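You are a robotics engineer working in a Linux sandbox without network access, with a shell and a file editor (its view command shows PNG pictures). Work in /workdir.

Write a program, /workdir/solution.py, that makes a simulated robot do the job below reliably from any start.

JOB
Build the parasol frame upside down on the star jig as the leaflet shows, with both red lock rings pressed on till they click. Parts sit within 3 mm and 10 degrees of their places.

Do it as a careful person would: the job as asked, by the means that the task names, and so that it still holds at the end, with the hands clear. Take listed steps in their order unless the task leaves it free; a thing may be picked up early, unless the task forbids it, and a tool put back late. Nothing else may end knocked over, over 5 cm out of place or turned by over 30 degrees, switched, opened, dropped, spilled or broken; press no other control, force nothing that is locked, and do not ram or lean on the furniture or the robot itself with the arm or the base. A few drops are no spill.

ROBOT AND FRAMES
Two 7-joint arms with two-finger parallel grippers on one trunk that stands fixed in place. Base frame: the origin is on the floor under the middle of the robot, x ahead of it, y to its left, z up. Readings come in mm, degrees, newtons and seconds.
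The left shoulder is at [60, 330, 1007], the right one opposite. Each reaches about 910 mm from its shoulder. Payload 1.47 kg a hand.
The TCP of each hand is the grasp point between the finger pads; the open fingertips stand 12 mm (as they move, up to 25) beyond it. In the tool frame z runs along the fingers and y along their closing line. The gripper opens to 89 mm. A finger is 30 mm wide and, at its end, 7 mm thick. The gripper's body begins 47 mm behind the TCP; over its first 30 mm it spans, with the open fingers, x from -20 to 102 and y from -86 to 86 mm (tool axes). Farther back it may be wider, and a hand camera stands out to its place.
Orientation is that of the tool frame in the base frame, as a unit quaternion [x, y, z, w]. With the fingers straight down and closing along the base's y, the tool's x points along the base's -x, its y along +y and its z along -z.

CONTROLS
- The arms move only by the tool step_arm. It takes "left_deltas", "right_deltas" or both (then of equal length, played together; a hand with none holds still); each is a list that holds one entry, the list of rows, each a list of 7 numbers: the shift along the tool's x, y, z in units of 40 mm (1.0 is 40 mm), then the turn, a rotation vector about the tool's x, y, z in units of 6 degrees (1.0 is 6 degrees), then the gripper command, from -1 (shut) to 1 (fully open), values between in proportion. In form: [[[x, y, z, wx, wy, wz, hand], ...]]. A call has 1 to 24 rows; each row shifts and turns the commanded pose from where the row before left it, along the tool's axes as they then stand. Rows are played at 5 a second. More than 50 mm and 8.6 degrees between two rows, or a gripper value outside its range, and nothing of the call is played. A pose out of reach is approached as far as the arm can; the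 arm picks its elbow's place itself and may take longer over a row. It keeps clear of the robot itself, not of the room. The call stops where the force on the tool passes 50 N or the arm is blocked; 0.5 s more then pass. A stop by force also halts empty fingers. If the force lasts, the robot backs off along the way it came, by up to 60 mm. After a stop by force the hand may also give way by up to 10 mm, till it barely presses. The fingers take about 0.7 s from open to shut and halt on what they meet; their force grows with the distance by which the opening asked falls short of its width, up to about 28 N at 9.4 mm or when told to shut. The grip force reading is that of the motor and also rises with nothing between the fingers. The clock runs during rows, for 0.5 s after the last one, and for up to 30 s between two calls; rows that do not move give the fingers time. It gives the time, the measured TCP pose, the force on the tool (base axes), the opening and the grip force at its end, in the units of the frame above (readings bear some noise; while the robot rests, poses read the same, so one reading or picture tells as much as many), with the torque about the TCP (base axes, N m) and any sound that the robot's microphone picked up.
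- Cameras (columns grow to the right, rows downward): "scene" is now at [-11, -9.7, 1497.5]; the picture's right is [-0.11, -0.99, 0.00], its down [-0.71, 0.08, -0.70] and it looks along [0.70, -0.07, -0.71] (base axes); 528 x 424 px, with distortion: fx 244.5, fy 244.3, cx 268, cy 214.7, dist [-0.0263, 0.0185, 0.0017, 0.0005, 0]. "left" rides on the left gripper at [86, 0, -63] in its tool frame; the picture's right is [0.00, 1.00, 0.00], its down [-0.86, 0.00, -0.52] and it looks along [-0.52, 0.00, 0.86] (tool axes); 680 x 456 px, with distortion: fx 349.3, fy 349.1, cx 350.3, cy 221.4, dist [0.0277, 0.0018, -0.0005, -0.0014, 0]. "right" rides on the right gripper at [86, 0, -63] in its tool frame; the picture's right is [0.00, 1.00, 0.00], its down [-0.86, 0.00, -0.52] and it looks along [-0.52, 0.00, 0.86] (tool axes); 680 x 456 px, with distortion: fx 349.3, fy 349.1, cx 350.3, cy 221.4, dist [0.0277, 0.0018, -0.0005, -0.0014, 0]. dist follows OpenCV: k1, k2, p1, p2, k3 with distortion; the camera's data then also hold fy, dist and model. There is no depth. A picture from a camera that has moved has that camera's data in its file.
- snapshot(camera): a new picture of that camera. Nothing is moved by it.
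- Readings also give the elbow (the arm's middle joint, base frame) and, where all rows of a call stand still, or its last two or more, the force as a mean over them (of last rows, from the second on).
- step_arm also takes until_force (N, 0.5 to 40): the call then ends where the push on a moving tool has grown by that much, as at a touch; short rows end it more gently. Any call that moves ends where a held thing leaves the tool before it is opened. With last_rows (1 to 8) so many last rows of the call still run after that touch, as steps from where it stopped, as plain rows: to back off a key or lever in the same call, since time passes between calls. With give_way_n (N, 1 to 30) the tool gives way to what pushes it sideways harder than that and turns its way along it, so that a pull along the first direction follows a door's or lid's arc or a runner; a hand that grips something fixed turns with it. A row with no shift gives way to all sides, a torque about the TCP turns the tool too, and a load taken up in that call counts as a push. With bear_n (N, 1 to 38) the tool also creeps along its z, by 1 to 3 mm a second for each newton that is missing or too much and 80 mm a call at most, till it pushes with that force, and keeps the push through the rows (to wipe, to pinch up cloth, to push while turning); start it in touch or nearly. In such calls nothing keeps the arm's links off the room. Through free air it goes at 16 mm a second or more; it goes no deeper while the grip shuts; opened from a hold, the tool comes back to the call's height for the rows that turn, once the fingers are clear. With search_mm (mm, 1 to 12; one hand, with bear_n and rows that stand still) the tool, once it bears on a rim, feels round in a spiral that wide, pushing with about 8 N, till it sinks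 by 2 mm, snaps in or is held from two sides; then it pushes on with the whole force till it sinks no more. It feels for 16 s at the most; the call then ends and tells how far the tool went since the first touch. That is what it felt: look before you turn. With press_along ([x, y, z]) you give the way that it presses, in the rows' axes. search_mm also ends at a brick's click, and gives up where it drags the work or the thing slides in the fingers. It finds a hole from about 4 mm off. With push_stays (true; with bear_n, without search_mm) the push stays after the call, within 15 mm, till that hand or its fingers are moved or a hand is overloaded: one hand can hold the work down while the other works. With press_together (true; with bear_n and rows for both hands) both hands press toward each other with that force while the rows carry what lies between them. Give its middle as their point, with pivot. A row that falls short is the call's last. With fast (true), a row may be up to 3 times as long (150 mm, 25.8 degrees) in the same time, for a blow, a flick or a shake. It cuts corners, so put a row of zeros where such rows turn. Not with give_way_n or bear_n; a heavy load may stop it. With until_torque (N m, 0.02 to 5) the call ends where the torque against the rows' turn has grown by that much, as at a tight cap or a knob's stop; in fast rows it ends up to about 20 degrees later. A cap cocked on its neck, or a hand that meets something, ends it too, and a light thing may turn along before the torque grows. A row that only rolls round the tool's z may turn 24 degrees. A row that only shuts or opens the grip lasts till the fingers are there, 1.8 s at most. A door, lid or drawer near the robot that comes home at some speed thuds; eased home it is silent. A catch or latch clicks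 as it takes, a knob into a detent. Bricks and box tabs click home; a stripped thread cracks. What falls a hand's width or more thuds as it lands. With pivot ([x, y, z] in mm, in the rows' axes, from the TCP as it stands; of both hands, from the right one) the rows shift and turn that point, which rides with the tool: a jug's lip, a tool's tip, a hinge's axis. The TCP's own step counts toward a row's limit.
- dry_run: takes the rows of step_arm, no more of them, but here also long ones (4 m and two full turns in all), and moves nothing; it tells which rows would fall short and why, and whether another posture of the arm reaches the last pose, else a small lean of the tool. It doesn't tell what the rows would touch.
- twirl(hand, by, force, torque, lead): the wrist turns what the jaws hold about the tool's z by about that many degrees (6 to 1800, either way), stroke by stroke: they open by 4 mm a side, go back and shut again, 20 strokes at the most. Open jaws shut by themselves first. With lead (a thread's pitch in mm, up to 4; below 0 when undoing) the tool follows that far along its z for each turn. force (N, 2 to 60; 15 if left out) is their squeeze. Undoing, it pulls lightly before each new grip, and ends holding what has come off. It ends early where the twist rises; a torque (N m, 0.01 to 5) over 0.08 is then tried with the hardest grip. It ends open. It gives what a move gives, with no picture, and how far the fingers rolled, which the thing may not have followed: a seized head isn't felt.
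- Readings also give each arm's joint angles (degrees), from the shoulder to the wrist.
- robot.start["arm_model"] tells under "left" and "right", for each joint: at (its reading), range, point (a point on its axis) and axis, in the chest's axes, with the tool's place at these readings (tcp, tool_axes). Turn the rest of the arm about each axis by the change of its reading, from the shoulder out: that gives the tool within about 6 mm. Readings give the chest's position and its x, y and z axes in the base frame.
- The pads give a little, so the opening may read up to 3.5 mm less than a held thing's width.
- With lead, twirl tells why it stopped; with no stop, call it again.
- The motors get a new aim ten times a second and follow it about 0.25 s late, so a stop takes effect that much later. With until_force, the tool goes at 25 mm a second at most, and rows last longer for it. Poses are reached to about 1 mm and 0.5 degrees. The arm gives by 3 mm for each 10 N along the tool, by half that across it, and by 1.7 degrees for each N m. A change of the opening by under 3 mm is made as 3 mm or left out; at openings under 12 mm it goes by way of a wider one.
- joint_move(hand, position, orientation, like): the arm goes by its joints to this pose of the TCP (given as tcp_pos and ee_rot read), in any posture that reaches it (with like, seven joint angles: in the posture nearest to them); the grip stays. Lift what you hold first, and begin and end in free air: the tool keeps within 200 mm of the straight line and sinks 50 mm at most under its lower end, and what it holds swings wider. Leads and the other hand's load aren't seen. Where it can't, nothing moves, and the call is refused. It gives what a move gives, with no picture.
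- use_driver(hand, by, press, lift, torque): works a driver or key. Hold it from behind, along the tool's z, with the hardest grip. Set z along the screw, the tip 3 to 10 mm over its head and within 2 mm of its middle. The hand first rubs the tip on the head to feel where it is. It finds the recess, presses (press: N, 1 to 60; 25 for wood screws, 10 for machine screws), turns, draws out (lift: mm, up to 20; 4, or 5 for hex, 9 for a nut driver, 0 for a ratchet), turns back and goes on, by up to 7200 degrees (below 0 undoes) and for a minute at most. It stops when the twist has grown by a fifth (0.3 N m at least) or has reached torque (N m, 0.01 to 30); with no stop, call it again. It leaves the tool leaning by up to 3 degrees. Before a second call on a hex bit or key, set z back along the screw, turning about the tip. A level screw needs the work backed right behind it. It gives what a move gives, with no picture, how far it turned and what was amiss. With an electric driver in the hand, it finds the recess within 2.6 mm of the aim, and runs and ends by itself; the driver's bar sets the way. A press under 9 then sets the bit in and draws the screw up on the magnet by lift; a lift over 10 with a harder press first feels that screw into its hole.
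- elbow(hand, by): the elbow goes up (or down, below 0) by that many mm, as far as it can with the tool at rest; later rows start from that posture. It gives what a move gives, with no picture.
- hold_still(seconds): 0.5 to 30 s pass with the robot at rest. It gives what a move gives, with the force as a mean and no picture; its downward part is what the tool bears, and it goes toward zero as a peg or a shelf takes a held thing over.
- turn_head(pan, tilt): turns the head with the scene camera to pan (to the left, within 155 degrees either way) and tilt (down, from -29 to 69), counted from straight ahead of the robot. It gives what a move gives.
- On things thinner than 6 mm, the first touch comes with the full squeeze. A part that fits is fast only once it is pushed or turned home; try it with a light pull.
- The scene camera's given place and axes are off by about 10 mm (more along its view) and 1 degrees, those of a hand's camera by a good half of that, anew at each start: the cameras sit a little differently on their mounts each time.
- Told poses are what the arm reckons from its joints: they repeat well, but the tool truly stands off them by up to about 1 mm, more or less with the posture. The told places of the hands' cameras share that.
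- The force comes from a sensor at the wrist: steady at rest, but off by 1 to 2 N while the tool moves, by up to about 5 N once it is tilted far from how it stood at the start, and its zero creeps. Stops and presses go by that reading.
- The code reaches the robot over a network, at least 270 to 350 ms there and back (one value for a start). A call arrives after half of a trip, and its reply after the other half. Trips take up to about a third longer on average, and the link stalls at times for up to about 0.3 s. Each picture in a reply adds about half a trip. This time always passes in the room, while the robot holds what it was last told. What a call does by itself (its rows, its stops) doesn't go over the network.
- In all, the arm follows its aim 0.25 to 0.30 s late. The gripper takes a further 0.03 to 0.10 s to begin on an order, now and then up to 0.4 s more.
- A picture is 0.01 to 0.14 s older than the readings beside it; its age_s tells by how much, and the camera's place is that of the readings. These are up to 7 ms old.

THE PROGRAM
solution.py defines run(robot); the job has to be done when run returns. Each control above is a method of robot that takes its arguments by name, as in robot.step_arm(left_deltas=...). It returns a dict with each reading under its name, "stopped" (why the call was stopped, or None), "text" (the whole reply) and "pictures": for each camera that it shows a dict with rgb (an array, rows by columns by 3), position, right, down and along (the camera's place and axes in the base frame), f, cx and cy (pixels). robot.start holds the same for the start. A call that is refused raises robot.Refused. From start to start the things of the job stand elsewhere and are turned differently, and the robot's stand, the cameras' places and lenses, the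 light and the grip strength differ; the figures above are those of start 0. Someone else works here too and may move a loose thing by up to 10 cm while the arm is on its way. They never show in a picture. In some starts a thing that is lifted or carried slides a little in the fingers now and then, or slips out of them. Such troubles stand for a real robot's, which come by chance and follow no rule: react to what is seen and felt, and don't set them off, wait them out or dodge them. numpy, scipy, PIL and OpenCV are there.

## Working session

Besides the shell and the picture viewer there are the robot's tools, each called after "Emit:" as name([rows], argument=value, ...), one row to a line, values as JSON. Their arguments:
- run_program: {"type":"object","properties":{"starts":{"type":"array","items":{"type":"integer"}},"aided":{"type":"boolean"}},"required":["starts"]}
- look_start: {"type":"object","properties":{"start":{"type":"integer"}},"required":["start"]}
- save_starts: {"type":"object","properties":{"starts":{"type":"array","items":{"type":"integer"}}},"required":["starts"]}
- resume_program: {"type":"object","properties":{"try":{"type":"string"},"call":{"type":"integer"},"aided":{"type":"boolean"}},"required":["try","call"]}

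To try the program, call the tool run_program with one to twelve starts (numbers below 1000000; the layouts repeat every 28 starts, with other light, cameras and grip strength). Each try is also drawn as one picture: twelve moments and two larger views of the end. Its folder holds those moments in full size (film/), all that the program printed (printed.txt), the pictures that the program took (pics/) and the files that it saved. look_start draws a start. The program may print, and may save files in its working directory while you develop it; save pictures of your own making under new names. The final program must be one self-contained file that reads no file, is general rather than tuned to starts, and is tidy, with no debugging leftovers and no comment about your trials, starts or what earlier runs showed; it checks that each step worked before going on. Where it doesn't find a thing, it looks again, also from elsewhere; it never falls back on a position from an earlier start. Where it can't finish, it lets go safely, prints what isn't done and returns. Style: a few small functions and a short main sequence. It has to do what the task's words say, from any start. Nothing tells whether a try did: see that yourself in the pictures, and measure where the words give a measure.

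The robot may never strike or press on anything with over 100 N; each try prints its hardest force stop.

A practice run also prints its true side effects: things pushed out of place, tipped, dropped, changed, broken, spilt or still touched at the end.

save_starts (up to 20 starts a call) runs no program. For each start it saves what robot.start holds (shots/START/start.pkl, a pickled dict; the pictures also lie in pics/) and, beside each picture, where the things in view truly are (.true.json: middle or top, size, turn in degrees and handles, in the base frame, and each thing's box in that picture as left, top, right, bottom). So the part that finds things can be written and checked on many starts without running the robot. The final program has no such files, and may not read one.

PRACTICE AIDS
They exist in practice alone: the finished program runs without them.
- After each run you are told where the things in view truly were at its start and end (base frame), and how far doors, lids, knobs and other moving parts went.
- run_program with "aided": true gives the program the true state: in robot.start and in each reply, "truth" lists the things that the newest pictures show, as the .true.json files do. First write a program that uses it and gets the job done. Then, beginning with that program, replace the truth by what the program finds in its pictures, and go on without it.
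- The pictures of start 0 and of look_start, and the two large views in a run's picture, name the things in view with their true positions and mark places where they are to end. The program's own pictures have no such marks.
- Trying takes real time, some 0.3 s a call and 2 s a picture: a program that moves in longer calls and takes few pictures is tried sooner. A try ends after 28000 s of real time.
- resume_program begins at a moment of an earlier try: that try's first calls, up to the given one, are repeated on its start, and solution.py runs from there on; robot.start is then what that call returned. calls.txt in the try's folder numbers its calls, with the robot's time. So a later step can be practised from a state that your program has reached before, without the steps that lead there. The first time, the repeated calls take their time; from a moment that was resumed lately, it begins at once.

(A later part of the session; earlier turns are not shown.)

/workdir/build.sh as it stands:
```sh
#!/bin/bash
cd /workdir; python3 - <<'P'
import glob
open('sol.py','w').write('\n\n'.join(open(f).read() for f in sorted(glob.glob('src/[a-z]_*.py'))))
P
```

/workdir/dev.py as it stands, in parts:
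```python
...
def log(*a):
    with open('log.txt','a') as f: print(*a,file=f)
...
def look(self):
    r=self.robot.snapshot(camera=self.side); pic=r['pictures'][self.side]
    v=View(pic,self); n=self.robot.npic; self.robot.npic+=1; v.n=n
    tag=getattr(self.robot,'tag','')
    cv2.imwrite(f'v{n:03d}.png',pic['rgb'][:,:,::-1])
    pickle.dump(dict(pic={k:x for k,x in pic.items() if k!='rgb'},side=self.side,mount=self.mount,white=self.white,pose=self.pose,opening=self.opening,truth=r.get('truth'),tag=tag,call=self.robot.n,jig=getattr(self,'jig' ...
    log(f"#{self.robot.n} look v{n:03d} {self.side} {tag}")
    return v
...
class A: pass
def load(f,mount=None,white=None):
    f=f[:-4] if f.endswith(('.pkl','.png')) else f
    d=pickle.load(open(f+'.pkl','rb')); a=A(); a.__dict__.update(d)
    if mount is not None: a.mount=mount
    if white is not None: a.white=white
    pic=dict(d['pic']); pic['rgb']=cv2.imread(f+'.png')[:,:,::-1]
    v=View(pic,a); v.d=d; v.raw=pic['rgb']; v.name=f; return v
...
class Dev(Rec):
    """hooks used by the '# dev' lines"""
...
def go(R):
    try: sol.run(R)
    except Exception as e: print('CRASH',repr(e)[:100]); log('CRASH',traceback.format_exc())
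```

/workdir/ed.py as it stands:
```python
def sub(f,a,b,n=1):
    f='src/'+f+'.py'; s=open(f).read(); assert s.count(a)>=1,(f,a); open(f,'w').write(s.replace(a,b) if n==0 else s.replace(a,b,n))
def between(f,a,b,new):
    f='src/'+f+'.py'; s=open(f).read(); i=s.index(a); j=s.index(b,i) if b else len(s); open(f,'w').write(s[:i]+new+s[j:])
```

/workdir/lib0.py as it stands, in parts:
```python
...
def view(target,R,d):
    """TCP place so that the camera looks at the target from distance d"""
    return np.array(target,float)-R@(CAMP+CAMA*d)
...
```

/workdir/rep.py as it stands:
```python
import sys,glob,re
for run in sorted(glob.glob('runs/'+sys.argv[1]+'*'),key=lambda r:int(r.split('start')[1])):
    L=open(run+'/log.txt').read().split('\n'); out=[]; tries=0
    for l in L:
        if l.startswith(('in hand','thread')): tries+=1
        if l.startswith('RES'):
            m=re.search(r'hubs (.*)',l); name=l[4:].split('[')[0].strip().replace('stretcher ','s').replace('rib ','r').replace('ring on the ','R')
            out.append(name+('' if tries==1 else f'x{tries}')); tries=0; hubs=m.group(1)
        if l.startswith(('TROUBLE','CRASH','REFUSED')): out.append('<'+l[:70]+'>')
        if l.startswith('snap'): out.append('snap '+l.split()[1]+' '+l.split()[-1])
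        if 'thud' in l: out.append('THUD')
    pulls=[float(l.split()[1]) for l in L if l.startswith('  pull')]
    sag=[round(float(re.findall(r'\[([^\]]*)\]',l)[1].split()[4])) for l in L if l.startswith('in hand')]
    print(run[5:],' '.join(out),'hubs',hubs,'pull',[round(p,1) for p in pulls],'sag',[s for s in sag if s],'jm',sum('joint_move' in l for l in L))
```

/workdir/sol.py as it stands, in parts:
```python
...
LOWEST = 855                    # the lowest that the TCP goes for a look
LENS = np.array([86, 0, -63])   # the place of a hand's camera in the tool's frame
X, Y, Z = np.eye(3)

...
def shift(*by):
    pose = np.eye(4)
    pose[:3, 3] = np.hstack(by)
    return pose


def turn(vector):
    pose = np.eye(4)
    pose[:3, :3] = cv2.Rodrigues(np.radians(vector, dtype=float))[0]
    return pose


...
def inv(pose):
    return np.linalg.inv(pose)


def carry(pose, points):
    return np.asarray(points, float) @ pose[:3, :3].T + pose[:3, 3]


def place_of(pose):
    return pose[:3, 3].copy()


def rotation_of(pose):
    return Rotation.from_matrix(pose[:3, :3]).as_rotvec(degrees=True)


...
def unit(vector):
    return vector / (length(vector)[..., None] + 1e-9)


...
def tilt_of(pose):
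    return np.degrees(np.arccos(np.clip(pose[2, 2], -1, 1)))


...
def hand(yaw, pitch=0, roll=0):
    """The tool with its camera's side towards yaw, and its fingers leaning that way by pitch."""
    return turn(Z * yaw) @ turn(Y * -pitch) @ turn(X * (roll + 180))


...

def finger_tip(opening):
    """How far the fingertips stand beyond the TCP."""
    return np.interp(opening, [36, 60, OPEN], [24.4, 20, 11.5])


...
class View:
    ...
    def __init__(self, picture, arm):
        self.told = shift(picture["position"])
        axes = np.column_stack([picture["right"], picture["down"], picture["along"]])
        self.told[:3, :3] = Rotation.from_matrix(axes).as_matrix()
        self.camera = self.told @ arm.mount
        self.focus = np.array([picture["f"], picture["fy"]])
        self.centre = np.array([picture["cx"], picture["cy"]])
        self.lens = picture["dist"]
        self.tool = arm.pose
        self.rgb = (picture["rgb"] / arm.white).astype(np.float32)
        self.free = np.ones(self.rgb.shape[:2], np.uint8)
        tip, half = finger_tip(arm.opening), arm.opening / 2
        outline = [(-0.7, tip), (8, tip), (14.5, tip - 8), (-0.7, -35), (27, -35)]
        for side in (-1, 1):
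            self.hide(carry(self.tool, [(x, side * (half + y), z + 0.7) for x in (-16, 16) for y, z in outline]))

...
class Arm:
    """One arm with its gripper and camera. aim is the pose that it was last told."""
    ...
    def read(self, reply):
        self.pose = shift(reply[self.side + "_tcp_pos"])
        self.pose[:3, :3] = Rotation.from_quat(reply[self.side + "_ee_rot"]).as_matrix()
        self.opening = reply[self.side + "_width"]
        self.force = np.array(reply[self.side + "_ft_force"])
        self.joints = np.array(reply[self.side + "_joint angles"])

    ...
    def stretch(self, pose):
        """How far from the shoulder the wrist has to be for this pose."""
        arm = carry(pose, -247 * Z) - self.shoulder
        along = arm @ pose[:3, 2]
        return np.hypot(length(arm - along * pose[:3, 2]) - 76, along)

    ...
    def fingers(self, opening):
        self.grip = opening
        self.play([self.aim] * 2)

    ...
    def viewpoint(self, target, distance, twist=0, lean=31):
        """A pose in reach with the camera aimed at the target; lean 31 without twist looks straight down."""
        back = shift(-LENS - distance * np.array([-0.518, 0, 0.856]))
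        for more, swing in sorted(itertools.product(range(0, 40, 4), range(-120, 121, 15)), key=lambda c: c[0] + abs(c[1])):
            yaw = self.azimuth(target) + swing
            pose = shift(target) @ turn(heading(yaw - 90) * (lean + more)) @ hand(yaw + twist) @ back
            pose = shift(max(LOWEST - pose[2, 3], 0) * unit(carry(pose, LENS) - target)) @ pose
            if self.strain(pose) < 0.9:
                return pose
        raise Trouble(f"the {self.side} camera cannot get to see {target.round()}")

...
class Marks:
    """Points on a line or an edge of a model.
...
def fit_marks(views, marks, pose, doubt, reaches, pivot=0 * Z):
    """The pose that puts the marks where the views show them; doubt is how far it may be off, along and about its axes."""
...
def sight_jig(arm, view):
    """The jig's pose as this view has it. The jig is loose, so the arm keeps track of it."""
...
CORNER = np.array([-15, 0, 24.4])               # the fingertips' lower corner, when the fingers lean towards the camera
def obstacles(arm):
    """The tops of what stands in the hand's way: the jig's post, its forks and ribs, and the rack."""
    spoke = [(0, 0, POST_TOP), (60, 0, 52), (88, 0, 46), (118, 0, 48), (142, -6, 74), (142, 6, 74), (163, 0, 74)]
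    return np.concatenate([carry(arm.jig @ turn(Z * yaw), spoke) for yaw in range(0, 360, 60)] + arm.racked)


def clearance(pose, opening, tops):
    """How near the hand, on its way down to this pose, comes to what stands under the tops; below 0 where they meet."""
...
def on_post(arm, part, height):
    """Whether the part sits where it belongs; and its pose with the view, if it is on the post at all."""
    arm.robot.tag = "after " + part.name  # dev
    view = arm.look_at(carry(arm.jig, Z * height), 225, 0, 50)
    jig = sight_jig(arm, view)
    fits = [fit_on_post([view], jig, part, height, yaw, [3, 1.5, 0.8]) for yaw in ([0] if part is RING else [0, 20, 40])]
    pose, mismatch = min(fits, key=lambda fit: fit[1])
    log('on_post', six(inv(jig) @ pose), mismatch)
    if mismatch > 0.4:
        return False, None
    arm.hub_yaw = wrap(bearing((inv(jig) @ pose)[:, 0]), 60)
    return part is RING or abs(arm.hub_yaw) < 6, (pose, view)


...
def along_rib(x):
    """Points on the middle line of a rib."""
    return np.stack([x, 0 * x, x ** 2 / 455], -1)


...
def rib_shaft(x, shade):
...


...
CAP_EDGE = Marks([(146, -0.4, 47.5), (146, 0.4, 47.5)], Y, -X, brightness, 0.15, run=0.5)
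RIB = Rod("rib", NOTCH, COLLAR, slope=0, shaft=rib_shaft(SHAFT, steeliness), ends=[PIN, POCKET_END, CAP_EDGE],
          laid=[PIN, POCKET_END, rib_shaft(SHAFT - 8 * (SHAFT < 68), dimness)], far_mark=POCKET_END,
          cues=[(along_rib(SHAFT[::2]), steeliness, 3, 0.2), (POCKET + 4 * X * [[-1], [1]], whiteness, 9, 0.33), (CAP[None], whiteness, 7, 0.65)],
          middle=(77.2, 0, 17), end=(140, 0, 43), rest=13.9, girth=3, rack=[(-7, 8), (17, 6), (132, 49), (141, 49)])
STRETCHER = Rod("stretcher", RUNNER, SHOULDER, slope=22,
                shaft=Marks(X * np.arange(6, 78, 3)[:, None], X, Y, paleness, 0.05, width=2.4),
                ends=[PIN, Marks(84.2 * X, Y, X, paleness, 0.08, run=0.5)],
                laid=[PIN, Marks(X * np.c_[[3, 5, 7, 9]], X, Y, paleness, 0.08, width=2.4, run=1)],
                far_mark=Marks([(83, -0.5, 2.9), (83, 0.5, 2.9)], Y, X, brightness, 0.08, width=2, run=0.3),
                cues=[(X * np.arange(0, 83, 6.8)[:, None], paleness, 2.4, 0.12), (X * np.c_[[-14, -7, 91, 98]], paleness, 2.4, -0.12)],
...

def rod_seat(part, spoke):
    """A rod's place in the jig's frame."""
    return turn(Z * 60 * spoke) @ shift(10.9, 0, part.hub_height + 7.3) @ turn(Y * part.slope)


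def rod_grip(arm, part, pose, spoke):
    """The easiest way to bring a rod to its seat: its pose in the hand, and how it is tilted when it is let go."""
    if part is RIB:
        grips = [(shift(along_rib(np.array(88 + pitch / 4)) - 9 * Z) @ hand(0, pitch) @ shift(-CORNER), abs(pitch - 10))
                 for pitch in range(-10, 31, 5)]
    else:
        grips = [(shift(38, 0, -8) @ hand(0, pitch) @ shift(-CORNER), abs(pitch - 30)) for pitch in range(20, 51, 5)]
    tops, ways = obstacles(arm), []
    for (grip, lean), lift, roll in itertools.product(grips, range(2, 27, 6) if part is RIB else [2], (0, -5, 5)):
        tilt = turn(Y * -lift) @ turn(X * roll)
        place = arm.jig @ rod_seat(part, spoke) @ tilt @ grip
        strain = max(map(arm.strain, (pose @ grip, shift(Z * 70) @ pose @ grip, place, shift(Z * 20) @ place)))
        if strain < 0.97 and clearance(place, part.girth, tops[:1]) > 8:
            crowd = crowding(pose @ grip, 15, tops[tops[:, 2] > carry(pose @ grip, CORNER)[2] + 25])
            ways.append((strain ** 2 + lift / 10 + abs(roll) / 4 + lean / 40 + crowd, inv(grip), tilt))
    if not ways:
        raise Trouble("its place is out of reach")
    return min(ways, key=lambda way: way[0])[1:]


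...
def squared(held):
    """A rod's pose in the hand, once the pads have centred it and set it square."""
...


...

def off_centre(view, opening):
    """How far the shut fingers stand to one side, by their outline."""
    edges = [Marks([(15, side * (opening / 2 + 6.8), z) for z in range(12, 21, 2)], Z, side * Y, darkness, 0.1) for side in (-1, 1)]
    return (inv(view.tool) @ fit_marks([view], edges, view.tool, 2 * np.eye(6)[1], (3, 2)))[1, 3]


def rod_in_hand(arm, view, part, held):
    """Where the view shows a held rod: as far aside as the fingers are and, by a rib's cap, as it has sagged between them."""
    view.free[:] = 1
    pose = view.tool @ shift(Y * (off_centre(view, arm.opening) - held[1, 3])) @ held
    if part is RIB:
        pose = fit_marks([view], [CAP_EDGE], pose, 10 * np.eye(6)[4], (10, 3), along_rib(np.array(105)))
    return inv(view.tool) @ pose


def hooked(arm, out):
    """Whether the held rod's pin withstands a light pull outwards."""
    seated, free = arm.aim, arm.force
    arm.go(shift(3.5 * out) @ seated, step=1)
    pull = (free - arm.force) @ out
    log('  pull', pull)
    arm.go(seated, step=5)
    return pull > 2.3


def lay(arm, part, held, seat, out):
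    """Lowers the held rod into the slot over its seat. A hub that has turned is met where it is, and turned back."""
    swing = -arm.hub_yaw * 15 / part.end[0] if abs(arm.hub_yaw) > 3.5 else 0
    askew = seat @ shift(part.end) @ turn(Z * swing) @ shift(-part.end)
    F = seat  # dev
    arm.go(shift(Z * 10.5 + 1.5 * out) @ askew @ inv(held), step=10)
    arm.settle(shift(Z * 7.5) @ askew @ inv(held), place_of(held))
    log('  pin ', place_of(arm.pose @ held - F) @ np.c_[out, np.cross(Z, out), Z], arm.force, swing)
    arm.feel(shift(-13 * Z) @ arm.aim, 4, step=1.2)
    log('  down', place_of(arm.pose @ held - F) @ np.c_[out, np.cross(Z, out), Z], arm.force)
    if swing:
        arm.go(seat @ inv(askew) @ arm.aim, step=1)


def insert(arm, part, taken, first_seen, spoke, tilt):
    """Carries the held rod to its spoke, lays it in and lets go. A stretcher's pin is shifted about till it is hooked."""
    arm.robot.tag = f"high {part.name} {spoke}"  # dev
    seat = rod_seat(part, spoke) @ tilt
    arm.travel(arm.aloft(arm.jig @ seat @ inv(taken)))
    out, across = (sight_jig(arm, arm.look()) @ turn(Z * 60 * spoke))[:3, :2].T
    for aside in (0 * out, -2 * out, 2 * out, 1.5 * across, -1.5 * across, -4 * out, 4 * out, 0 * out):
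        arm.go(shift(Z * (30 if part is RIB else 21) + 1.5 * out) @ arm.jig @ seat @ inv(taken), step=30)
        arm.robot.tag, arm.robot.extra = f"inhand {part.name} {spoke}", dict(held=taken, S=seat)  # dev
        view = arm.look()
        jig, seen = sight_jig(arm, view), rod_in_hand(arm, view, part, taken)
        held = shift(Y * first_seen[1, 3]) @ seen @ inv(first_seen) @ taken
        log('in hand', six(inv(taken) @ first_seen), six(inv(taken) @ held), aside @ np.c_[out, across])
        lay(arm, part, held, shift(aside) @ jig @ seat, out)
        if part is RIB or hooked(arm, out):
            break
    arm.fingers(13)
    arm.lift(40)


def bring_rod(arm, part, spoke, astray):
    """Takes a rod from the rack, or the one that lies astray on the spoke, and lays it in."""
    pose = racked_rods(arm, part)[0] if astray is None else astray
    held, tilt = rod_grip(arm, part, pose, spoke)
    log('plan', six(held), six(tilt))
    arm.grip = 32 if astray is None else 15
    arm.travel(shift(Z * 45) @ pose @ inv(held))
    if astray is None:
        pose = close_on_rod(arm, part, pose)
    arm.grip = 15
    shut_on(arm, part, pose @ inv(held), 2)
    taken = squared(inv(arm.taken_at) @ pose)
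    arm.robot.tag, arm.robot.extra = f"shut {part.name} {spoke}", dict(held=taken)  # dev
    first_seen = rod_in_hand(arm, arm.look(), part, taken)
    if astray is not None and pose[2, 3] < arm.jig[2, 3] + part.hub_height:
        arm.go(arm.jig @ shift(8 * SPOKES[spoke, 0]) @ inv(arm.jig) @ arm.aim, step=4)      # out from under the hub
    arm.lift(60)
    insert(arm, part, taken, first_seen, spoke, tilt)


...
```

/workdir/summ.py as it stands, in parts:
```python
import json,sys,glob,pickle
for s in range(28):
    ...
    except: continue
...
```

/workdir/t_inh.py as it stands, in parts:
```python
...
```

```bash
cd /workdir && python3 - <<'P'
from ed import *
sub('a_base',"LENS = np.array([86, 0, -63])   # the place of a hand's camera in the tool's frame\n","")
sub('a_base','''def finger_tip(opening):''','''CAMERA = shift(86.1, 0, -63.3) @ turn(Z * 90) @ turn(X * -31.15)       # a hand's camera in the tool's frame


def finger_tip(opening):''')
sub('a_base',"self.tool = arm.pose","self.tool = self.told @ inv(CAMERA)")
sub('a_base',"back = shift(-LENS - distance * np.array([-0.518, 0, 0.856]))","back = shift(-carry(CAMERA, distance * Z))")
sub('a_base',"unit(carry(pose, LENS) - target)","unit(place_of(pose @ CAMERA) - target)")
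sub('e_rods',"@ shift(-CORNER), abs(pitch - 10))\n                 for pitch in range(-10, 31, 5)]","@ shift(-CORNER), abs(pitch - 10) + 40 * (pitch > 30))\n                 for pitch in range(-10, 46, 5)]")
P
./build.sh; python3 - <<'P'
from dev import *
print(CAMERA, carry(CAMERA,Z)-place_of(CAMERA))
P
python3 t_inh.py; for s in 3 4 12; do grep RES runs/031_start$s/log.txt | sed 's/.*hubs//' | tr '\n' ' '; echo; done
cat > t_re.py <<'P'
from dev import *
d=pickle.load(open('runs/031_start9/v048.pkl','rb')); r=A(); r.start=pickle.load(open('shots/9/start.pkl','rb'))
for side,part in(('left',RIB),('right',STRETCHER)):
  a=Arm(r,side)
  for J in ((665,-65),(665,35),(515,-115),(565,-115),(615,-115),(515,35)):
    a.jig=shift(J,745.8)@turn(Z*30); out=[]
    for k in range(6):
        for ang in (6,-8) if part is RIB else (6,14):
            pose=a.jig@rod_seat(part,k)@shift(part.end)@turn(Y*ang)@shift(-part.end)
            try: h,t=rod_grip(a,part,pose,k); out.append(round(180-tilt_of(inv(h))))
            except Trouble: out.append(None)
    print(side,J,out)
P
python3 t_re.py; python3 summ.py | grep "star jig" | awk '{print $3,$4}' | sort | uniq -c
```

```text
[[  0.    -0.86  -0.52  86.1 ]
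 [  1.     0.     0.     0.  ]
 [  0.    -0.52   0.86 -63.3 ]
 [  0.     0.     0.     1.  ]] [-0.52  0.    0.86]
runs/031_start12 ['1.6>-1.4/-0', '0.5>-0.1/0', '-0.3>-0.0/-0', '0.1>-0.1/0', '1.9>-1.4/-0', '0.3>-0.0/-0']
runs/031_start3 ['-1.7>0.0/1', '0.4>-0.2/0', '-0.2>-0.2/-0', '-0.1>-1.9/2', '1.6>0.0/0', '2.3>-0.2/0']
runs/031_start4 ['0.9>-1.2/-0', '0.5>-1.1/0', '0.3>-0.1/0', '0.2>-0.1/-0', '-0.1>0.0/-0', '-0.2>-0.0/-0']
runs/031_start9 ['-0.2>-0.0/-0', '-1.5>-0.0/0', '-1.0>-0.0/-0', '-1.6>0.0/0', '-1.1>-0.0/0']
 [0]  [-2]  [-3]  [-1]  [-2]  [-1]  [0]  [-1]  [0, 0]  [0, 0]  [0, -1]  [1, 1]  [1, 0]  [1, -1]  [1, 4]  [1, 5] 
 [-1]  [-2]  [-2]  [0]  [-1]  [1]  [0]  [0]  [0, 0]  [0, 0]  [0, 0]  [1, 2]  [1, 1]  [1, 0]  [1, 1]  [1, 1] 
 [0]  [0]  [-2]  [-1]  [-1]  [-1]  [-1]  [-1]  [0, 0]  [0, 0]  [0, 0]  [0, 0]  [1, 1]  [1, 1]  [1, 1]  [1, 4] 
left (665, -65) [None, 30, 0, 5, 10, 5, 0, 5, None, 25, None, 25]
left (665, 35) [30, 20, 10, 5, 10, 5, 10, 5, 30, 20, 30, 20]
left (515, -115) [10, 20, 10, 5, 10, 5, 10, 5, 25, 20, 30, 20]
left (565, -115) [25, 20, 10, 5, 10, 5, 10, 5, 30, 20, 30, 20]
left (615, -115) [None, 25, 5, 5, 10, 5, 10, 5, None, 25, None, 25]
left (515, 35) [10, 5, 10, 5, 10, 5, 10, 5, 10, 5, 10, 5]
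right (665, -65) [40, None, 40, 40, 30, 30, 30, 30, 30, 30, 40, 40]
right (665, 35) [None, None, None, None, 20, 20, 25, 25, 20, 20, None, None]
right (515, -115) [30, 30, 30, 30, 30, 30, 30, 30, 30, 30, 30, 30]
right (565, -115) [30, 30, 30, 30, 30, 30, 30, 30, 30, 30, 30, 30]
right (615, -115) [30, 40, 30, 30, 30, 30, 30, 30, 30, 30, 30, 35]
right (515, 35) [30, 40, 30, 30, 30, 30, 30, 30, 30, 30, 30, 30]
      1 [415.0, -15.0,
      1 [446.0, 35.0,
      2 [515.0, -15.0,
      1 [515.0, -65.0,
      1 [565.0, -115.0,
      1 [565.0, -15.0,
      1 [565.0, -65.0,
      3 [565.0, 35.0,
      1 [565.0, 85.0,
      1 [577.0, -9.0,
      1 [615.0, -115.0,
      3 [615.0, -15.0,
      3 [615.0, -65.0,
      1 [615.0, 85.0,
      1 [665.0, -115.0,
      1 [665.0, -15.0,
      2 [665.0, -65.0,
      1 [665.0, 35.0,
      1 [665.0, 85.0,
      1 [715.0, -15.0,
```

```bash
cd /workdir && cat > t_re2.py <<'P'
from dev import *
r=A(); r.start=pickle.load(open('shots/9/start.pkl','rb'))
for side,part,cases in(('left',RIB,[((665,-65),0),((665,-65),4),((665,-115),5),((665,-115),4),((715,-15),0),((715,-15),5)]),('right',STRETCHER,[((665,85),0),((665,85),1),((715,-15),0),((715,-15),5)])):
  a=Arm(r,side)
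  for J,k in cases:
    a.jig=shift(J,745.8)@turn(Z*30); tops=obstacles(a); out=[]
    pose=a.jig@rod_seat(part,k)@shift(part.end)@turn(Y*3)@shift(-part.end)
    for pitch in (range(30,56,5) if part is RIB else range(45,76,5)):
        grip=(shift(along_rib(np.array(88 + pitch / 4)) - 9 * Z) if part is RIB else shift(38,0,-8))@hand(0,pitch)@shift(-CORNER)
        P=pose@grip; place=a.jig@rod_seat(part,k)@turn(Y*-2)@grip
        out.append(f"{pitch}:{a.stretch(P):.0f},{a.stretch(shift(Z*70)@P):.0f} c{clearance(P,15,tops[:1]):.0f},{clearance(place,3,tops[:1]):.0f}")
    print(side,J,k,' | '.join(out))
P
python3 t_re2.py
```

```text
left (665, -65) 0 30:646,650 c19,11 | 35:638,641 c10,1 | 40:630,632 c1,-8 | 45:624,625 c-8,-11 | 50:619,618 c-11,-11 | 55:615,612 c-10,-12
left (665, -65) 4 30:646,650 c19,11 | 35:636,639 c10,1 | 40:627,629 c1,-8 | 45:620,620 c-8,-11 | 50:613,612 c-11,-11 | 55:608,605 c-10,-12
left (665, -115) 5 30:678,681 c19,11 | 35:662,663 c10,1 | 40:648,647 c1,-8 | 45:636,633 c-8,-11 | 50:627,621 c-11,-11 | 55:620,612 c-10,-12
left (665, -115) 4 30:675,679 c19,11 | 35:664,667 c10,1 | 40:655,656 c1,-8 | 45:646,646 c-8,-11 | 50:639,638 c-11,-11 | 55:634,630 c-10,-12
left (715, -15) 0 30:664,668 c19,11 | 35:654,657 c10,1 | 40:646,647 c1,-8 | 45:638,638 c-8,-11 | 50:632,631 c-11,-11 | 55:627,624 c-10,-12
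left (715, -15) 5 30:668,670 c19,11 | 35:651,652 c10,1 | 40:637,636 c1,-8 | 45:625,622 c-8,-11 | 50:616,610 c-11,-11 | 55:609,601 c-10,-12
right (665, 85) 0 45:628,634 c14,8 | 50:608,613 c8,1 | 55:589,592 c2,-3 | 60:572,574 c-2,-3 | 65:558,557 c-2,-4 | 70:546,543 c-3,-6 | 75:537,531 c-7,-7
right (665, 85) 1 45:641,648 c14,8 | 50:629,636 c8,1 | 55:619,624 c2,-3 | 60:609,613 c-2,-3 | 65:601,603 c-2,-4 | 70:594,595 c-3,-6 | 75:588,587 c-7,-7
right (715, -15) 0 45:621,627 c14,8 | 50:601,606 c8,1 | 55:582,586 c2,-3 | 60:566,567 c-2,-3 | 65:551,550 c-2,-4 | 70:539,536 c-3,-6 | 75:530,524 c-7,-7
right (715, -15) 5 45:634,642 c14,8 | 50:622,629 c8,1 | 55:612,617 c2,-3 | 60:602,607 c-2,-3 | 65:594,597 c-2,-4 | 70:587,588 c-3,-6 | 75:581,581 c-7,-7
```

```bash
cd /workdir && python3 - <<'P'
from ed import *
between('e_rods','def off_centre(','def lay(','''def off_centre(view, opening):
    """How far the shut fingers stand to one side, by their outline."""
    view.free[:] = 1
    edges = [Marks([(15, side * (opening / 2 + 6.8), z) for z in range(12, 21, 2)], Z, side * Y, darkness, 0.1) for side in (-1, 1)]
    return (inv(view.tool) @ fit_marks([view], edges, view.tool, 2 * np.eye(6)[1], (3, 2)))[1, 3]


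def cap_angle(view, pose):
    """The turn about the fingers' pads that takes a held rib from this pose to where the view shows its cap."""
    pose = fit_marks([view], [rib_shaft(np.r_[132:143:2.0], darkness)], pose, np.eye(6)[1], (2,))
    return rotation_of(inv(pose) @ fit_marks([view], [CAP_EDGE], pose, 10 * np.eye(6)[4], (10, 3), PINCH))[1]


def rod_in_hand(arm, part, taken, first_view, view):
    """Where a rod sits in the fingers now. A rib may have sagged between them since the first view."""
    held = shift(Y * off_centre(view, arm.opening)) @ taken
    sag = cap_angle(view, view.tool @ held) - cap_angle(first_view, first_view.tool @ held) if part is RIB else 0
    log('in hand', held[1, 3], sag)
    return held @ shift(PINCH) @ turn(Y * sag) @ shift(-PINCH) if abs(sag) > 1.5 else held


def hooked(arm, out):
    """Whether the held rod's pin withstands a light pull outwards."""
    seated, free = arm.aim, arm.force
    for way in (3.2, 4.4, 5.6):
        arm.go(shift(way * out) @ seated, step=1.2)
        pull = (free - arm.force) @ out
        if pull > 2.3:
            break
    log('  pull', pull, way)
    arm.go(seated, step=5)
    return pull > 2.3


''')
sub('e_rods','''def rod_seat(''','''PINCH = along_rib(np.array(105))        # about where the pads hold a rib


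def rod_seat(''')
sub('e_rods',"def insert(arm, part, taken, first_seen, spoke, tilt):\n    \"\"\"Carries the held rod to its spoke, lays it in and lets go. A stretcher's pin is shifted about till it is hooked.\"\"\"","def insert(arm, part, taken, first_view, spoke, tilt):\n    \"\"\"Carries the held rod to its spoke, lays it in, a little aside each time till its pin is hooked, and lets go.\"\"\"")
between('e_rods',"        jig, seen = sight_jig","    arm.fingers(13)",'''        jig = sight_jig(arm, view)
        lay(arm, part, rod_in_hand(arm, part, taken, first_view, view), shift(aside) @ jig @ seat, out)
        if hooked(arm, out):
            break
''')
sub('e_rods',"    first_seen = rod_in_hand(arm, arm.look(), part, taken)\n","    first_view = arm.look()\n    first_view.free[:] = 1\n")
sub('e_rods',"insert(arm, part, taken, first_seen, spoke, tilt)","insert(arm, part, taken, first_view, spoke, tilt)")
sub('e_rods'," + 40 * (pitch > 30))\n                 for pitch in range(-10, 46, 5)]",")\n                 for pitch in range(-10, 31, 5)]")
P
./build.sh
cat > t_inh.py <<'P'
from dev import *
for run in sorted(glob.glob('runs/031*')):
    out=[]
    sol.log=lambda *x: out.append(f"{x[1]:.1f},{x[2]:.1f}")
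    for f in sorted(glob.glob(run+'/v[0-9]*.pkl')):
        d=pickle.load(open(f,'rb')); w=d['tag'].split()
        if w and w[0] in('inhand','shut') and w[1] in('rib','stretcher'):
            v=load(f); a=A(); a.opening=d['opening']; h=squared(d['extra']['held'])
            if w[0]=='shut': v0=v; v0.free[:]=1; continue
            rod_in_hand(a,RIB if w[1]=='rib' else STRETCHER,h,v0,v)
    print(run,*out)
P
python3 t_inh.py
python3 - <<'P'
import re
s=open('/workdir/rep.py').read()
s=s.replace("""pulls=[float(l.split()[1]) for l in L if l.startswith('  pull')]""","""pulls=' '.join(f"{float(l.split()[1]):.0f}"+{'3.2':'','4.4':"'",'5.6':'"'}[l.split()[2]] for l in L if l.startswith('  pull'))""")
s=s.replace("""sag=[round(float(re.findall(r'\\[([^\\]]*)\\]',l)[1].split()[4])) for l in L if l.startswith('in hand')]""","""sag=[round(float(l.split()[3])) for l in L if l.startswith('in hand')]""")
s=s.replace("[round(p,1) for p in pulls]","pulls").replace("if l.startswith(('TROUBLE','CRASH','REFUSED')): out.append('<'+l[:70]+'>')","if l.startswith(('TROUBLE','CRASH')): out.append('<'+l[8:70]+'>')\n        if l.startswith('REFUSED'): out.append('~')")
open('/workdir/rep.py','w').write(s)
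P
python3 summ.py | grep -E "^==|star jig" | awk '/^==/{printf "\n%s:",$2} /star/{printf "%s%s",$3,$4}' | tr '\n' ' '
cat > solution.py <<'P'
import sys; sys.path.insert(0,'/workdir')
from dev import *
def run(robot):
    go(Dev(robot))
P
```

```text
runs/031_start12 -0.2,-1.4 -0.2,-0.1 -0.2,-1.4 -0.3,-0.1 -0.3,0.0 -0.3,-0.0 0.2,0.0 0.2,0.0 0.2,0.0 0.2,0.0 0.2,0.0 0.2,0.0
runs/031_start3 -0.4,-1.4 -0.4,-0.0 -0.4,-0.0 -0.4,-1.9 -0.4,0.0 -0.4,-0.3 0.2,0.0 0.2,0.0 0.2,0.0 0.2,0.0 0.2,0.0 0.2,0.0
runs/031_start4 -0.1,-0.0 -0.1,-1.1 -0.1,-0.1 -0.1,-0.1 -0.2,-1.1 -0.2,0.0 -0.1,0.0 -0.1,0.0 -0.0,0.0 -0.0,0.0 -0.1,0.0 -0.1,0.0
runs/031_start9 0.4,-0.0 0.5,1.1 0.4,-0.1 0.5,-4.7 0.4,-0.0
 0:[615.0,-65.0, 1:[565.0,-65.0, 2:[665.0,35.0, 3:[565.0,-115.0, 4:[515.0,-65.0, 5:[446.0,35.0, 6:[515.0,-15.0, 7:[615.0,-65.0, 8:[515.0,-15.0, 9:[665.0,-65.0, 10:[665.0,-65.0, 11:[577.0,-9.0, 12:[565.0,35.0, 13:[415.0,-15.0, 14:[615.0,85.0, 15:[565.0,35.0, 16:[615.0,-115.0, 17:[665.0,-15.0, 18:[665.0,-115.0, 19:[565.0,85.0, 20:[615.0,-65.0, 21:[565.0,-15.0, 22:[615.0,-15.0, 23:[715.0,-15.0, 24:[615.0,-15.0, 25:[615.0,-15.0, 26:[565.0,35.0, 27:[665.0,85.0,
```

```bash
cd /workdir && ls && wc -l src/*.py && cat src/e_rods.py
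```

```text
__pycache__
build.sh
cal0.pkl
dev.py
ed.py
kin.py
lib0.py
mkspoke.py
old
pics
rep.py
runs
shots
sol.py
solution.py
src
start0
summ.py
t1.py
t2.py
t_cal.py
t_err.py
t_find.py
t_fing.py
t_hy.py
t_inh.py
t_moved.py
t_piv.py
t_plan.py
t_re.py
t_re2.py
t_rod.py
t_round.py
t_slide.py
t_sp3.py
t_sp4.py
t_sp5.py
t_spoke.py
t_spoke2.py
t_stale.py
t_stale2.py
t_stat.py
t_tri.py
t_v1.py
t_v2.py
t_v3.py
t_v4.py
t_yaw.py
up.py
vis0.py
  516 src/a_base.py
  148 src/b_round.py
  209 src/c_take.py
  105 src/d_rods.py
  170 src/e_rods.py
   75 src/f_main.py
 1223 total
# ---------------------------------------------------------------- handling ribs and stretchers

PINCH = along_rib(np.array(105))        # about where the pads hold a rib


def rod_seat(part, spoke):
    """A rod's place in the jig's frame."""
    return turn(Z * 60 * spoke) @ shift(10.9, 0, part.hub_height + 7.3) @ turn(Y * part.slope)


def rod_grip(arm, part, pose, spoke):
    """The easiest way to bring a rod to its seat: its pose in the hand, and how it is tilted when it is let go."""
    if part is RIB:
        grips = [(shift(along_rib(np.array(88 + pitch / 4)) - 9 * Z) @ hand(0, pitch) @ shift(-CORNER), abs(pitch - 10))
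                 for pitch in range(-10, 31, 5)]
    else:
        grips = [(shift(38, 0, -8) @ hand(0, pitch) @ shift(-CORNER), abs(pitch - 30)) for pitch in range(20, 51, 5)]
    tops, ways = obstacles(arm), []
    for (grip, lean), lift, roll in itertools.product(grips, range(2, 27, 6) if part is RIB else [2], (0, -5, 5)):
        tilt = turn(Y * -lift) @ turn(X * roll)
        place = arm.jig @ rod_seat(part, spoke) @ tilt @ grip
        strain = max(map(arm.strain, (pose @ grip, shift(Z * 70) @ pose @ grip, place, shift(Z * 20) @ place)))
        if strain < 0.97 and clearance(place, part.girth, tops[:1]) > 8:
            crowd = crowding(pose @ grip, 15, tops[tops[:, 2] > carry(pose @ grip, CORNER)[2] + 25])
            ways.append((strain ** 2 + lift / 10 + abs(roll) / 4 + lean / 40 + crowd, inv(grip), tilt))
    if not ways:
        raise Trouble("its place is out of reach")
    return min(ways, key=lambda way: way[0])[1:]


def racked_rods(arm, part):
    """The poses of the rods that rest in their rack, the nearest to the jig first."""
    arm.robot.tag = "find " + part.name  # dev
    for lookout in lookouts(arm):
        rods = find_rods(arm.look_at(lookout, 330), part, arm.jig[2, 3] + part.rest)
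        rods = [pose for pose in rods if length(place_of(pose - arm.jig)) > 100]
        if rods:
            return sorted(rods, key=lambda pose: length(place_of(pose - arm.jig)))
    raise Trouble("none was found")


def squared(held):
    """A rod's pose in the hand, once the pads have centred it and set it square."""
    return shift(place_of(held) * [1, 0, 1]) @ turn(Y * -bearing(held[::2, 0])) @ turn(X * 180)


def close_on_rod(arm, part, pose):
    """Looks again from just above a rod in its rack. Returns its pose."""
    arm.robot.tag = "pre " + part.name  # dev
    view = arm.look()
    seen = fit_marks([view], part.marks, pose, [4, 4, 0, 0, 0, 3], (7, 4, 2))
    log('pre', six(inv(pose) @ seen), match(view, part, seen))
    if not shown(view, part, seen):
        raise Trouble("it has moved")
    return seen


def off_centre(view, opening):
    """How far the shut fingers stand to one side, by their outline."""
    view.free[:] = 1
    edges = [Marks([(15, side * (opening / 2 + 6.8), z) for z in range(12, 21, 2)], Z, side * Y, darkness, 0.1) for side in (-1, 1)]
    return (inv(view.tool) @ fit_marks([view], edges, view.tool, 2 * np.eye(6)[1], (3, 2)))[1, 3]


def cap_angle(view, pose):
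    """The turn about the fingers' pads that takes a held rib from this pose to where the view shows its cap."""
    pose = fit_marks([view], [rib_shaft(np.r_[132:143:2.0], darkness)], pose, np.eye(6)[1], (2,))
    return rotation_of(inv(pose) @ fit_marks([view], [CAP_EDGE], pose, 10 * np.eye(6)[4], (10, 3), PINCH))[1]


def rod_in_hand(arm, part, taken, first_view, view):
    """Where a rod sits in the fingers now. A rib may have sagged between them since the first view."""
    held = shift(Y * off_centre(view, arm.opening)) @ taken
    sag = cap_angle(view, view.tool @ held) - cap_angle(first_view, first_view.tool @ held) if part is RIB else 0
    log('in hand', held[1, 3], sag)
    return held @ shift(PINCH) @ turn(Y * sag) @ shift(-PINCH) if abs(sag) > 1.5 else held


def hooked(arm, out):
    """Whether the held rod's pin withstands a light pull outwards."""
    seated, free = arm.aim, arm.force
    for way in (3.2, 4.4, 5.6):
        arm.go(shift(way * out) @ seated, step=1.2)
        pull = (free - arm.force) @ out
        if pull > 2.3:
            break
    log('  pull', pull, way)
    arm.go(seated, step=5)
    return pull > 2.3


def lay(arm, part, held, seat, out):
    """Lowers the held rod into the slot over its seat. A hub that has turned is met where it is, and turned back."""
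    swing = -arm.hub_yaw * 15 / part.end[0] if abs(arm.hub_yaw) > 3.5 else 0
    askew = seat @ shift(part.end) @ turn(Z * swing) @ shift(-part.end)
    F = seat  # dev
    arm.go(shift(Z * 10.5 + 1.5 * out) @ askew @ inv(held), step=10)
    arm.settle(shift(Z * 7.5) @ askew @ inv(held), place_of(held))
    log('  pin ', place_of(arm.pose @ held - F) @ np.c_[out, np.cross(Z, out), Z], arm.force, swing)
    arm.feel(shift(-13 * Z) @ arm.aim, 4, step=1.2)
    log('  down', place_of(arm.pose @ held - F) @ np.c_[out, np.cross(Z, out), Z], arm.force)
    if swing:
        arm.go(seat @ inv(askew) @ arm.aim, step=1)


def insert(arm, part, taken, first_view, spoke, tilt):
    """Carries the held rod to its spoke, lays it in, a little aside each time till its pin is hooked, and lets go."""
    arm.robot.tag = f"high {part.name} {spoke}"  # dev
    seat = rod_seat(part, spoke) @ tilt
    arm.travel(arm.aloft(arm.jig @ seat @ inv(taken)))
    out, across = (sight_jig(arm, arm.look()) @ turn(Z * 60 * spoke))[:3, :2].T
    for aside in (0 * out, -2 * out, 2 * out, 1.5 * across, -1.5 * across, -4 * out, 4 * out, 0 * out):
        arm.go(shift(Z * (30 if part is RIB else 21) + 1.5 * out) @ arm.jig @ seat @ inv(taken), step=30)
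        arm.robot.tag, arm.robot.extra = f"inhand {part.name} {spoke}", dict(held=taken, S=seat)  # dev
        view = arm.look()
        jig = sight_jig(arm, view)
        lay(arm, part, rod_in_hand(arm, part, taken, first_view, view), shift(aside) @ jig @ seat, out)
        if hooked(arm, out):
            break
    arm.fingers(13)
    arm.lift(40)


def bring_rod(arm, part, spoke, astray):
    """Takes a rod from the rack, or the one that lies astray on the spoke, and lays it in."""
    pose = racked_rods(arm, part)[0] if astray is None else astray
    held, tilt = rod_grip(arm, part, pose, spoke)
    log('plan', six(held), six(tilt))
    arm.grip = 32 if astray is None else 15
    arm.travel(shift(Z * 45) @ pose @ inv(held))
    if astray is None:
        pose = close_on_rod(arm, part, pose)
    arm.grip = 15
    shut_on(arm, part, pose @ inv(held), 2)
    taken = squared(inv(arm.taken_at) @ pose)
    arm.robot.tag, arm.robot.extra = f"shut {part.name} {spoke}", dict(held=taken)  # dev
    first_view = arm.look()
    first_view.free[:] = 1
    if astray is not None and pose[2, 3] < arm.jig[2, 3] + part.hub_height:
        arm.go(arm.jig @ shift(8 * SPOKES[spoke, 0]) @ inv(arm.jig) @ arm.aim, step=4)      # out from under the hub
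    arm.lift(60)
    insert(arm, part, taken, first_view, spoke, tilt)


def spoke_views(arm, part, spoke):
    """Looks down on a spoke from above and from either side. The views come in the jig's frame."""
    arm.robot.tag = f"after {part.name} {spoke}"  # dev
    seat = arm.jig @ rod_seat(part, spoke)
    middle, across = carry(seat, 35 * X), seat[:3, 1]
    for aside in np.array([0, 80, -80]) * np.copysign(1, across @ (arm.shoulder - middle)):
        view = arm.look_at(middle + aside * across - abs(aside) / 3 * heading(arm.azimuth(middle)), 225)
        view.camera = inv(sight_jig(arm, view)) @ view.camera
        yield view


def on_spoke(arm, part, spoke):
    """Whether a rod sits where it belongs; and its pose, if there is one on this spoke at all. Notes how the hub has turned."""
    seat, views = rod_seat(part, spoke), []
    for view in spoke_views(arm, part, spoke):
        views.append(view)
        pose = fit_marks(views, part.laid, seat, [4, 0, 0, 0, 5, 3], (7, 4, 2), part.end)
        shares = [agreeing(view, pose, part.laid, 1) / sum(len(marks.points) for marks in part.laid) for view in views]
        home = (sum(share > 0.35 for share in shares) > 1 and (abs(place_of(inv(seat) @ pose)) < 3.3).all()
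                and any(agreeing(view, pose, [part.far_mark], 1.5) for view in views))
        log('on_spoke', place_of(inv(seat) @ pose), np.array(shares), [agreeing(view, pose, [part.far_mark], 1.5) for view in views])
        if home:
            break
    arm.hub_yaw = wrap(bearing(fit_on_post(views, np.eye(4), part.hub, part.hub_height, 0, [1, 0.8])[0][:, 0]), 60)
    log('hub_yaw', arm.hub_yaw)
    return home, arm.jig @ pose if max(shares) > 0.45 else None
```

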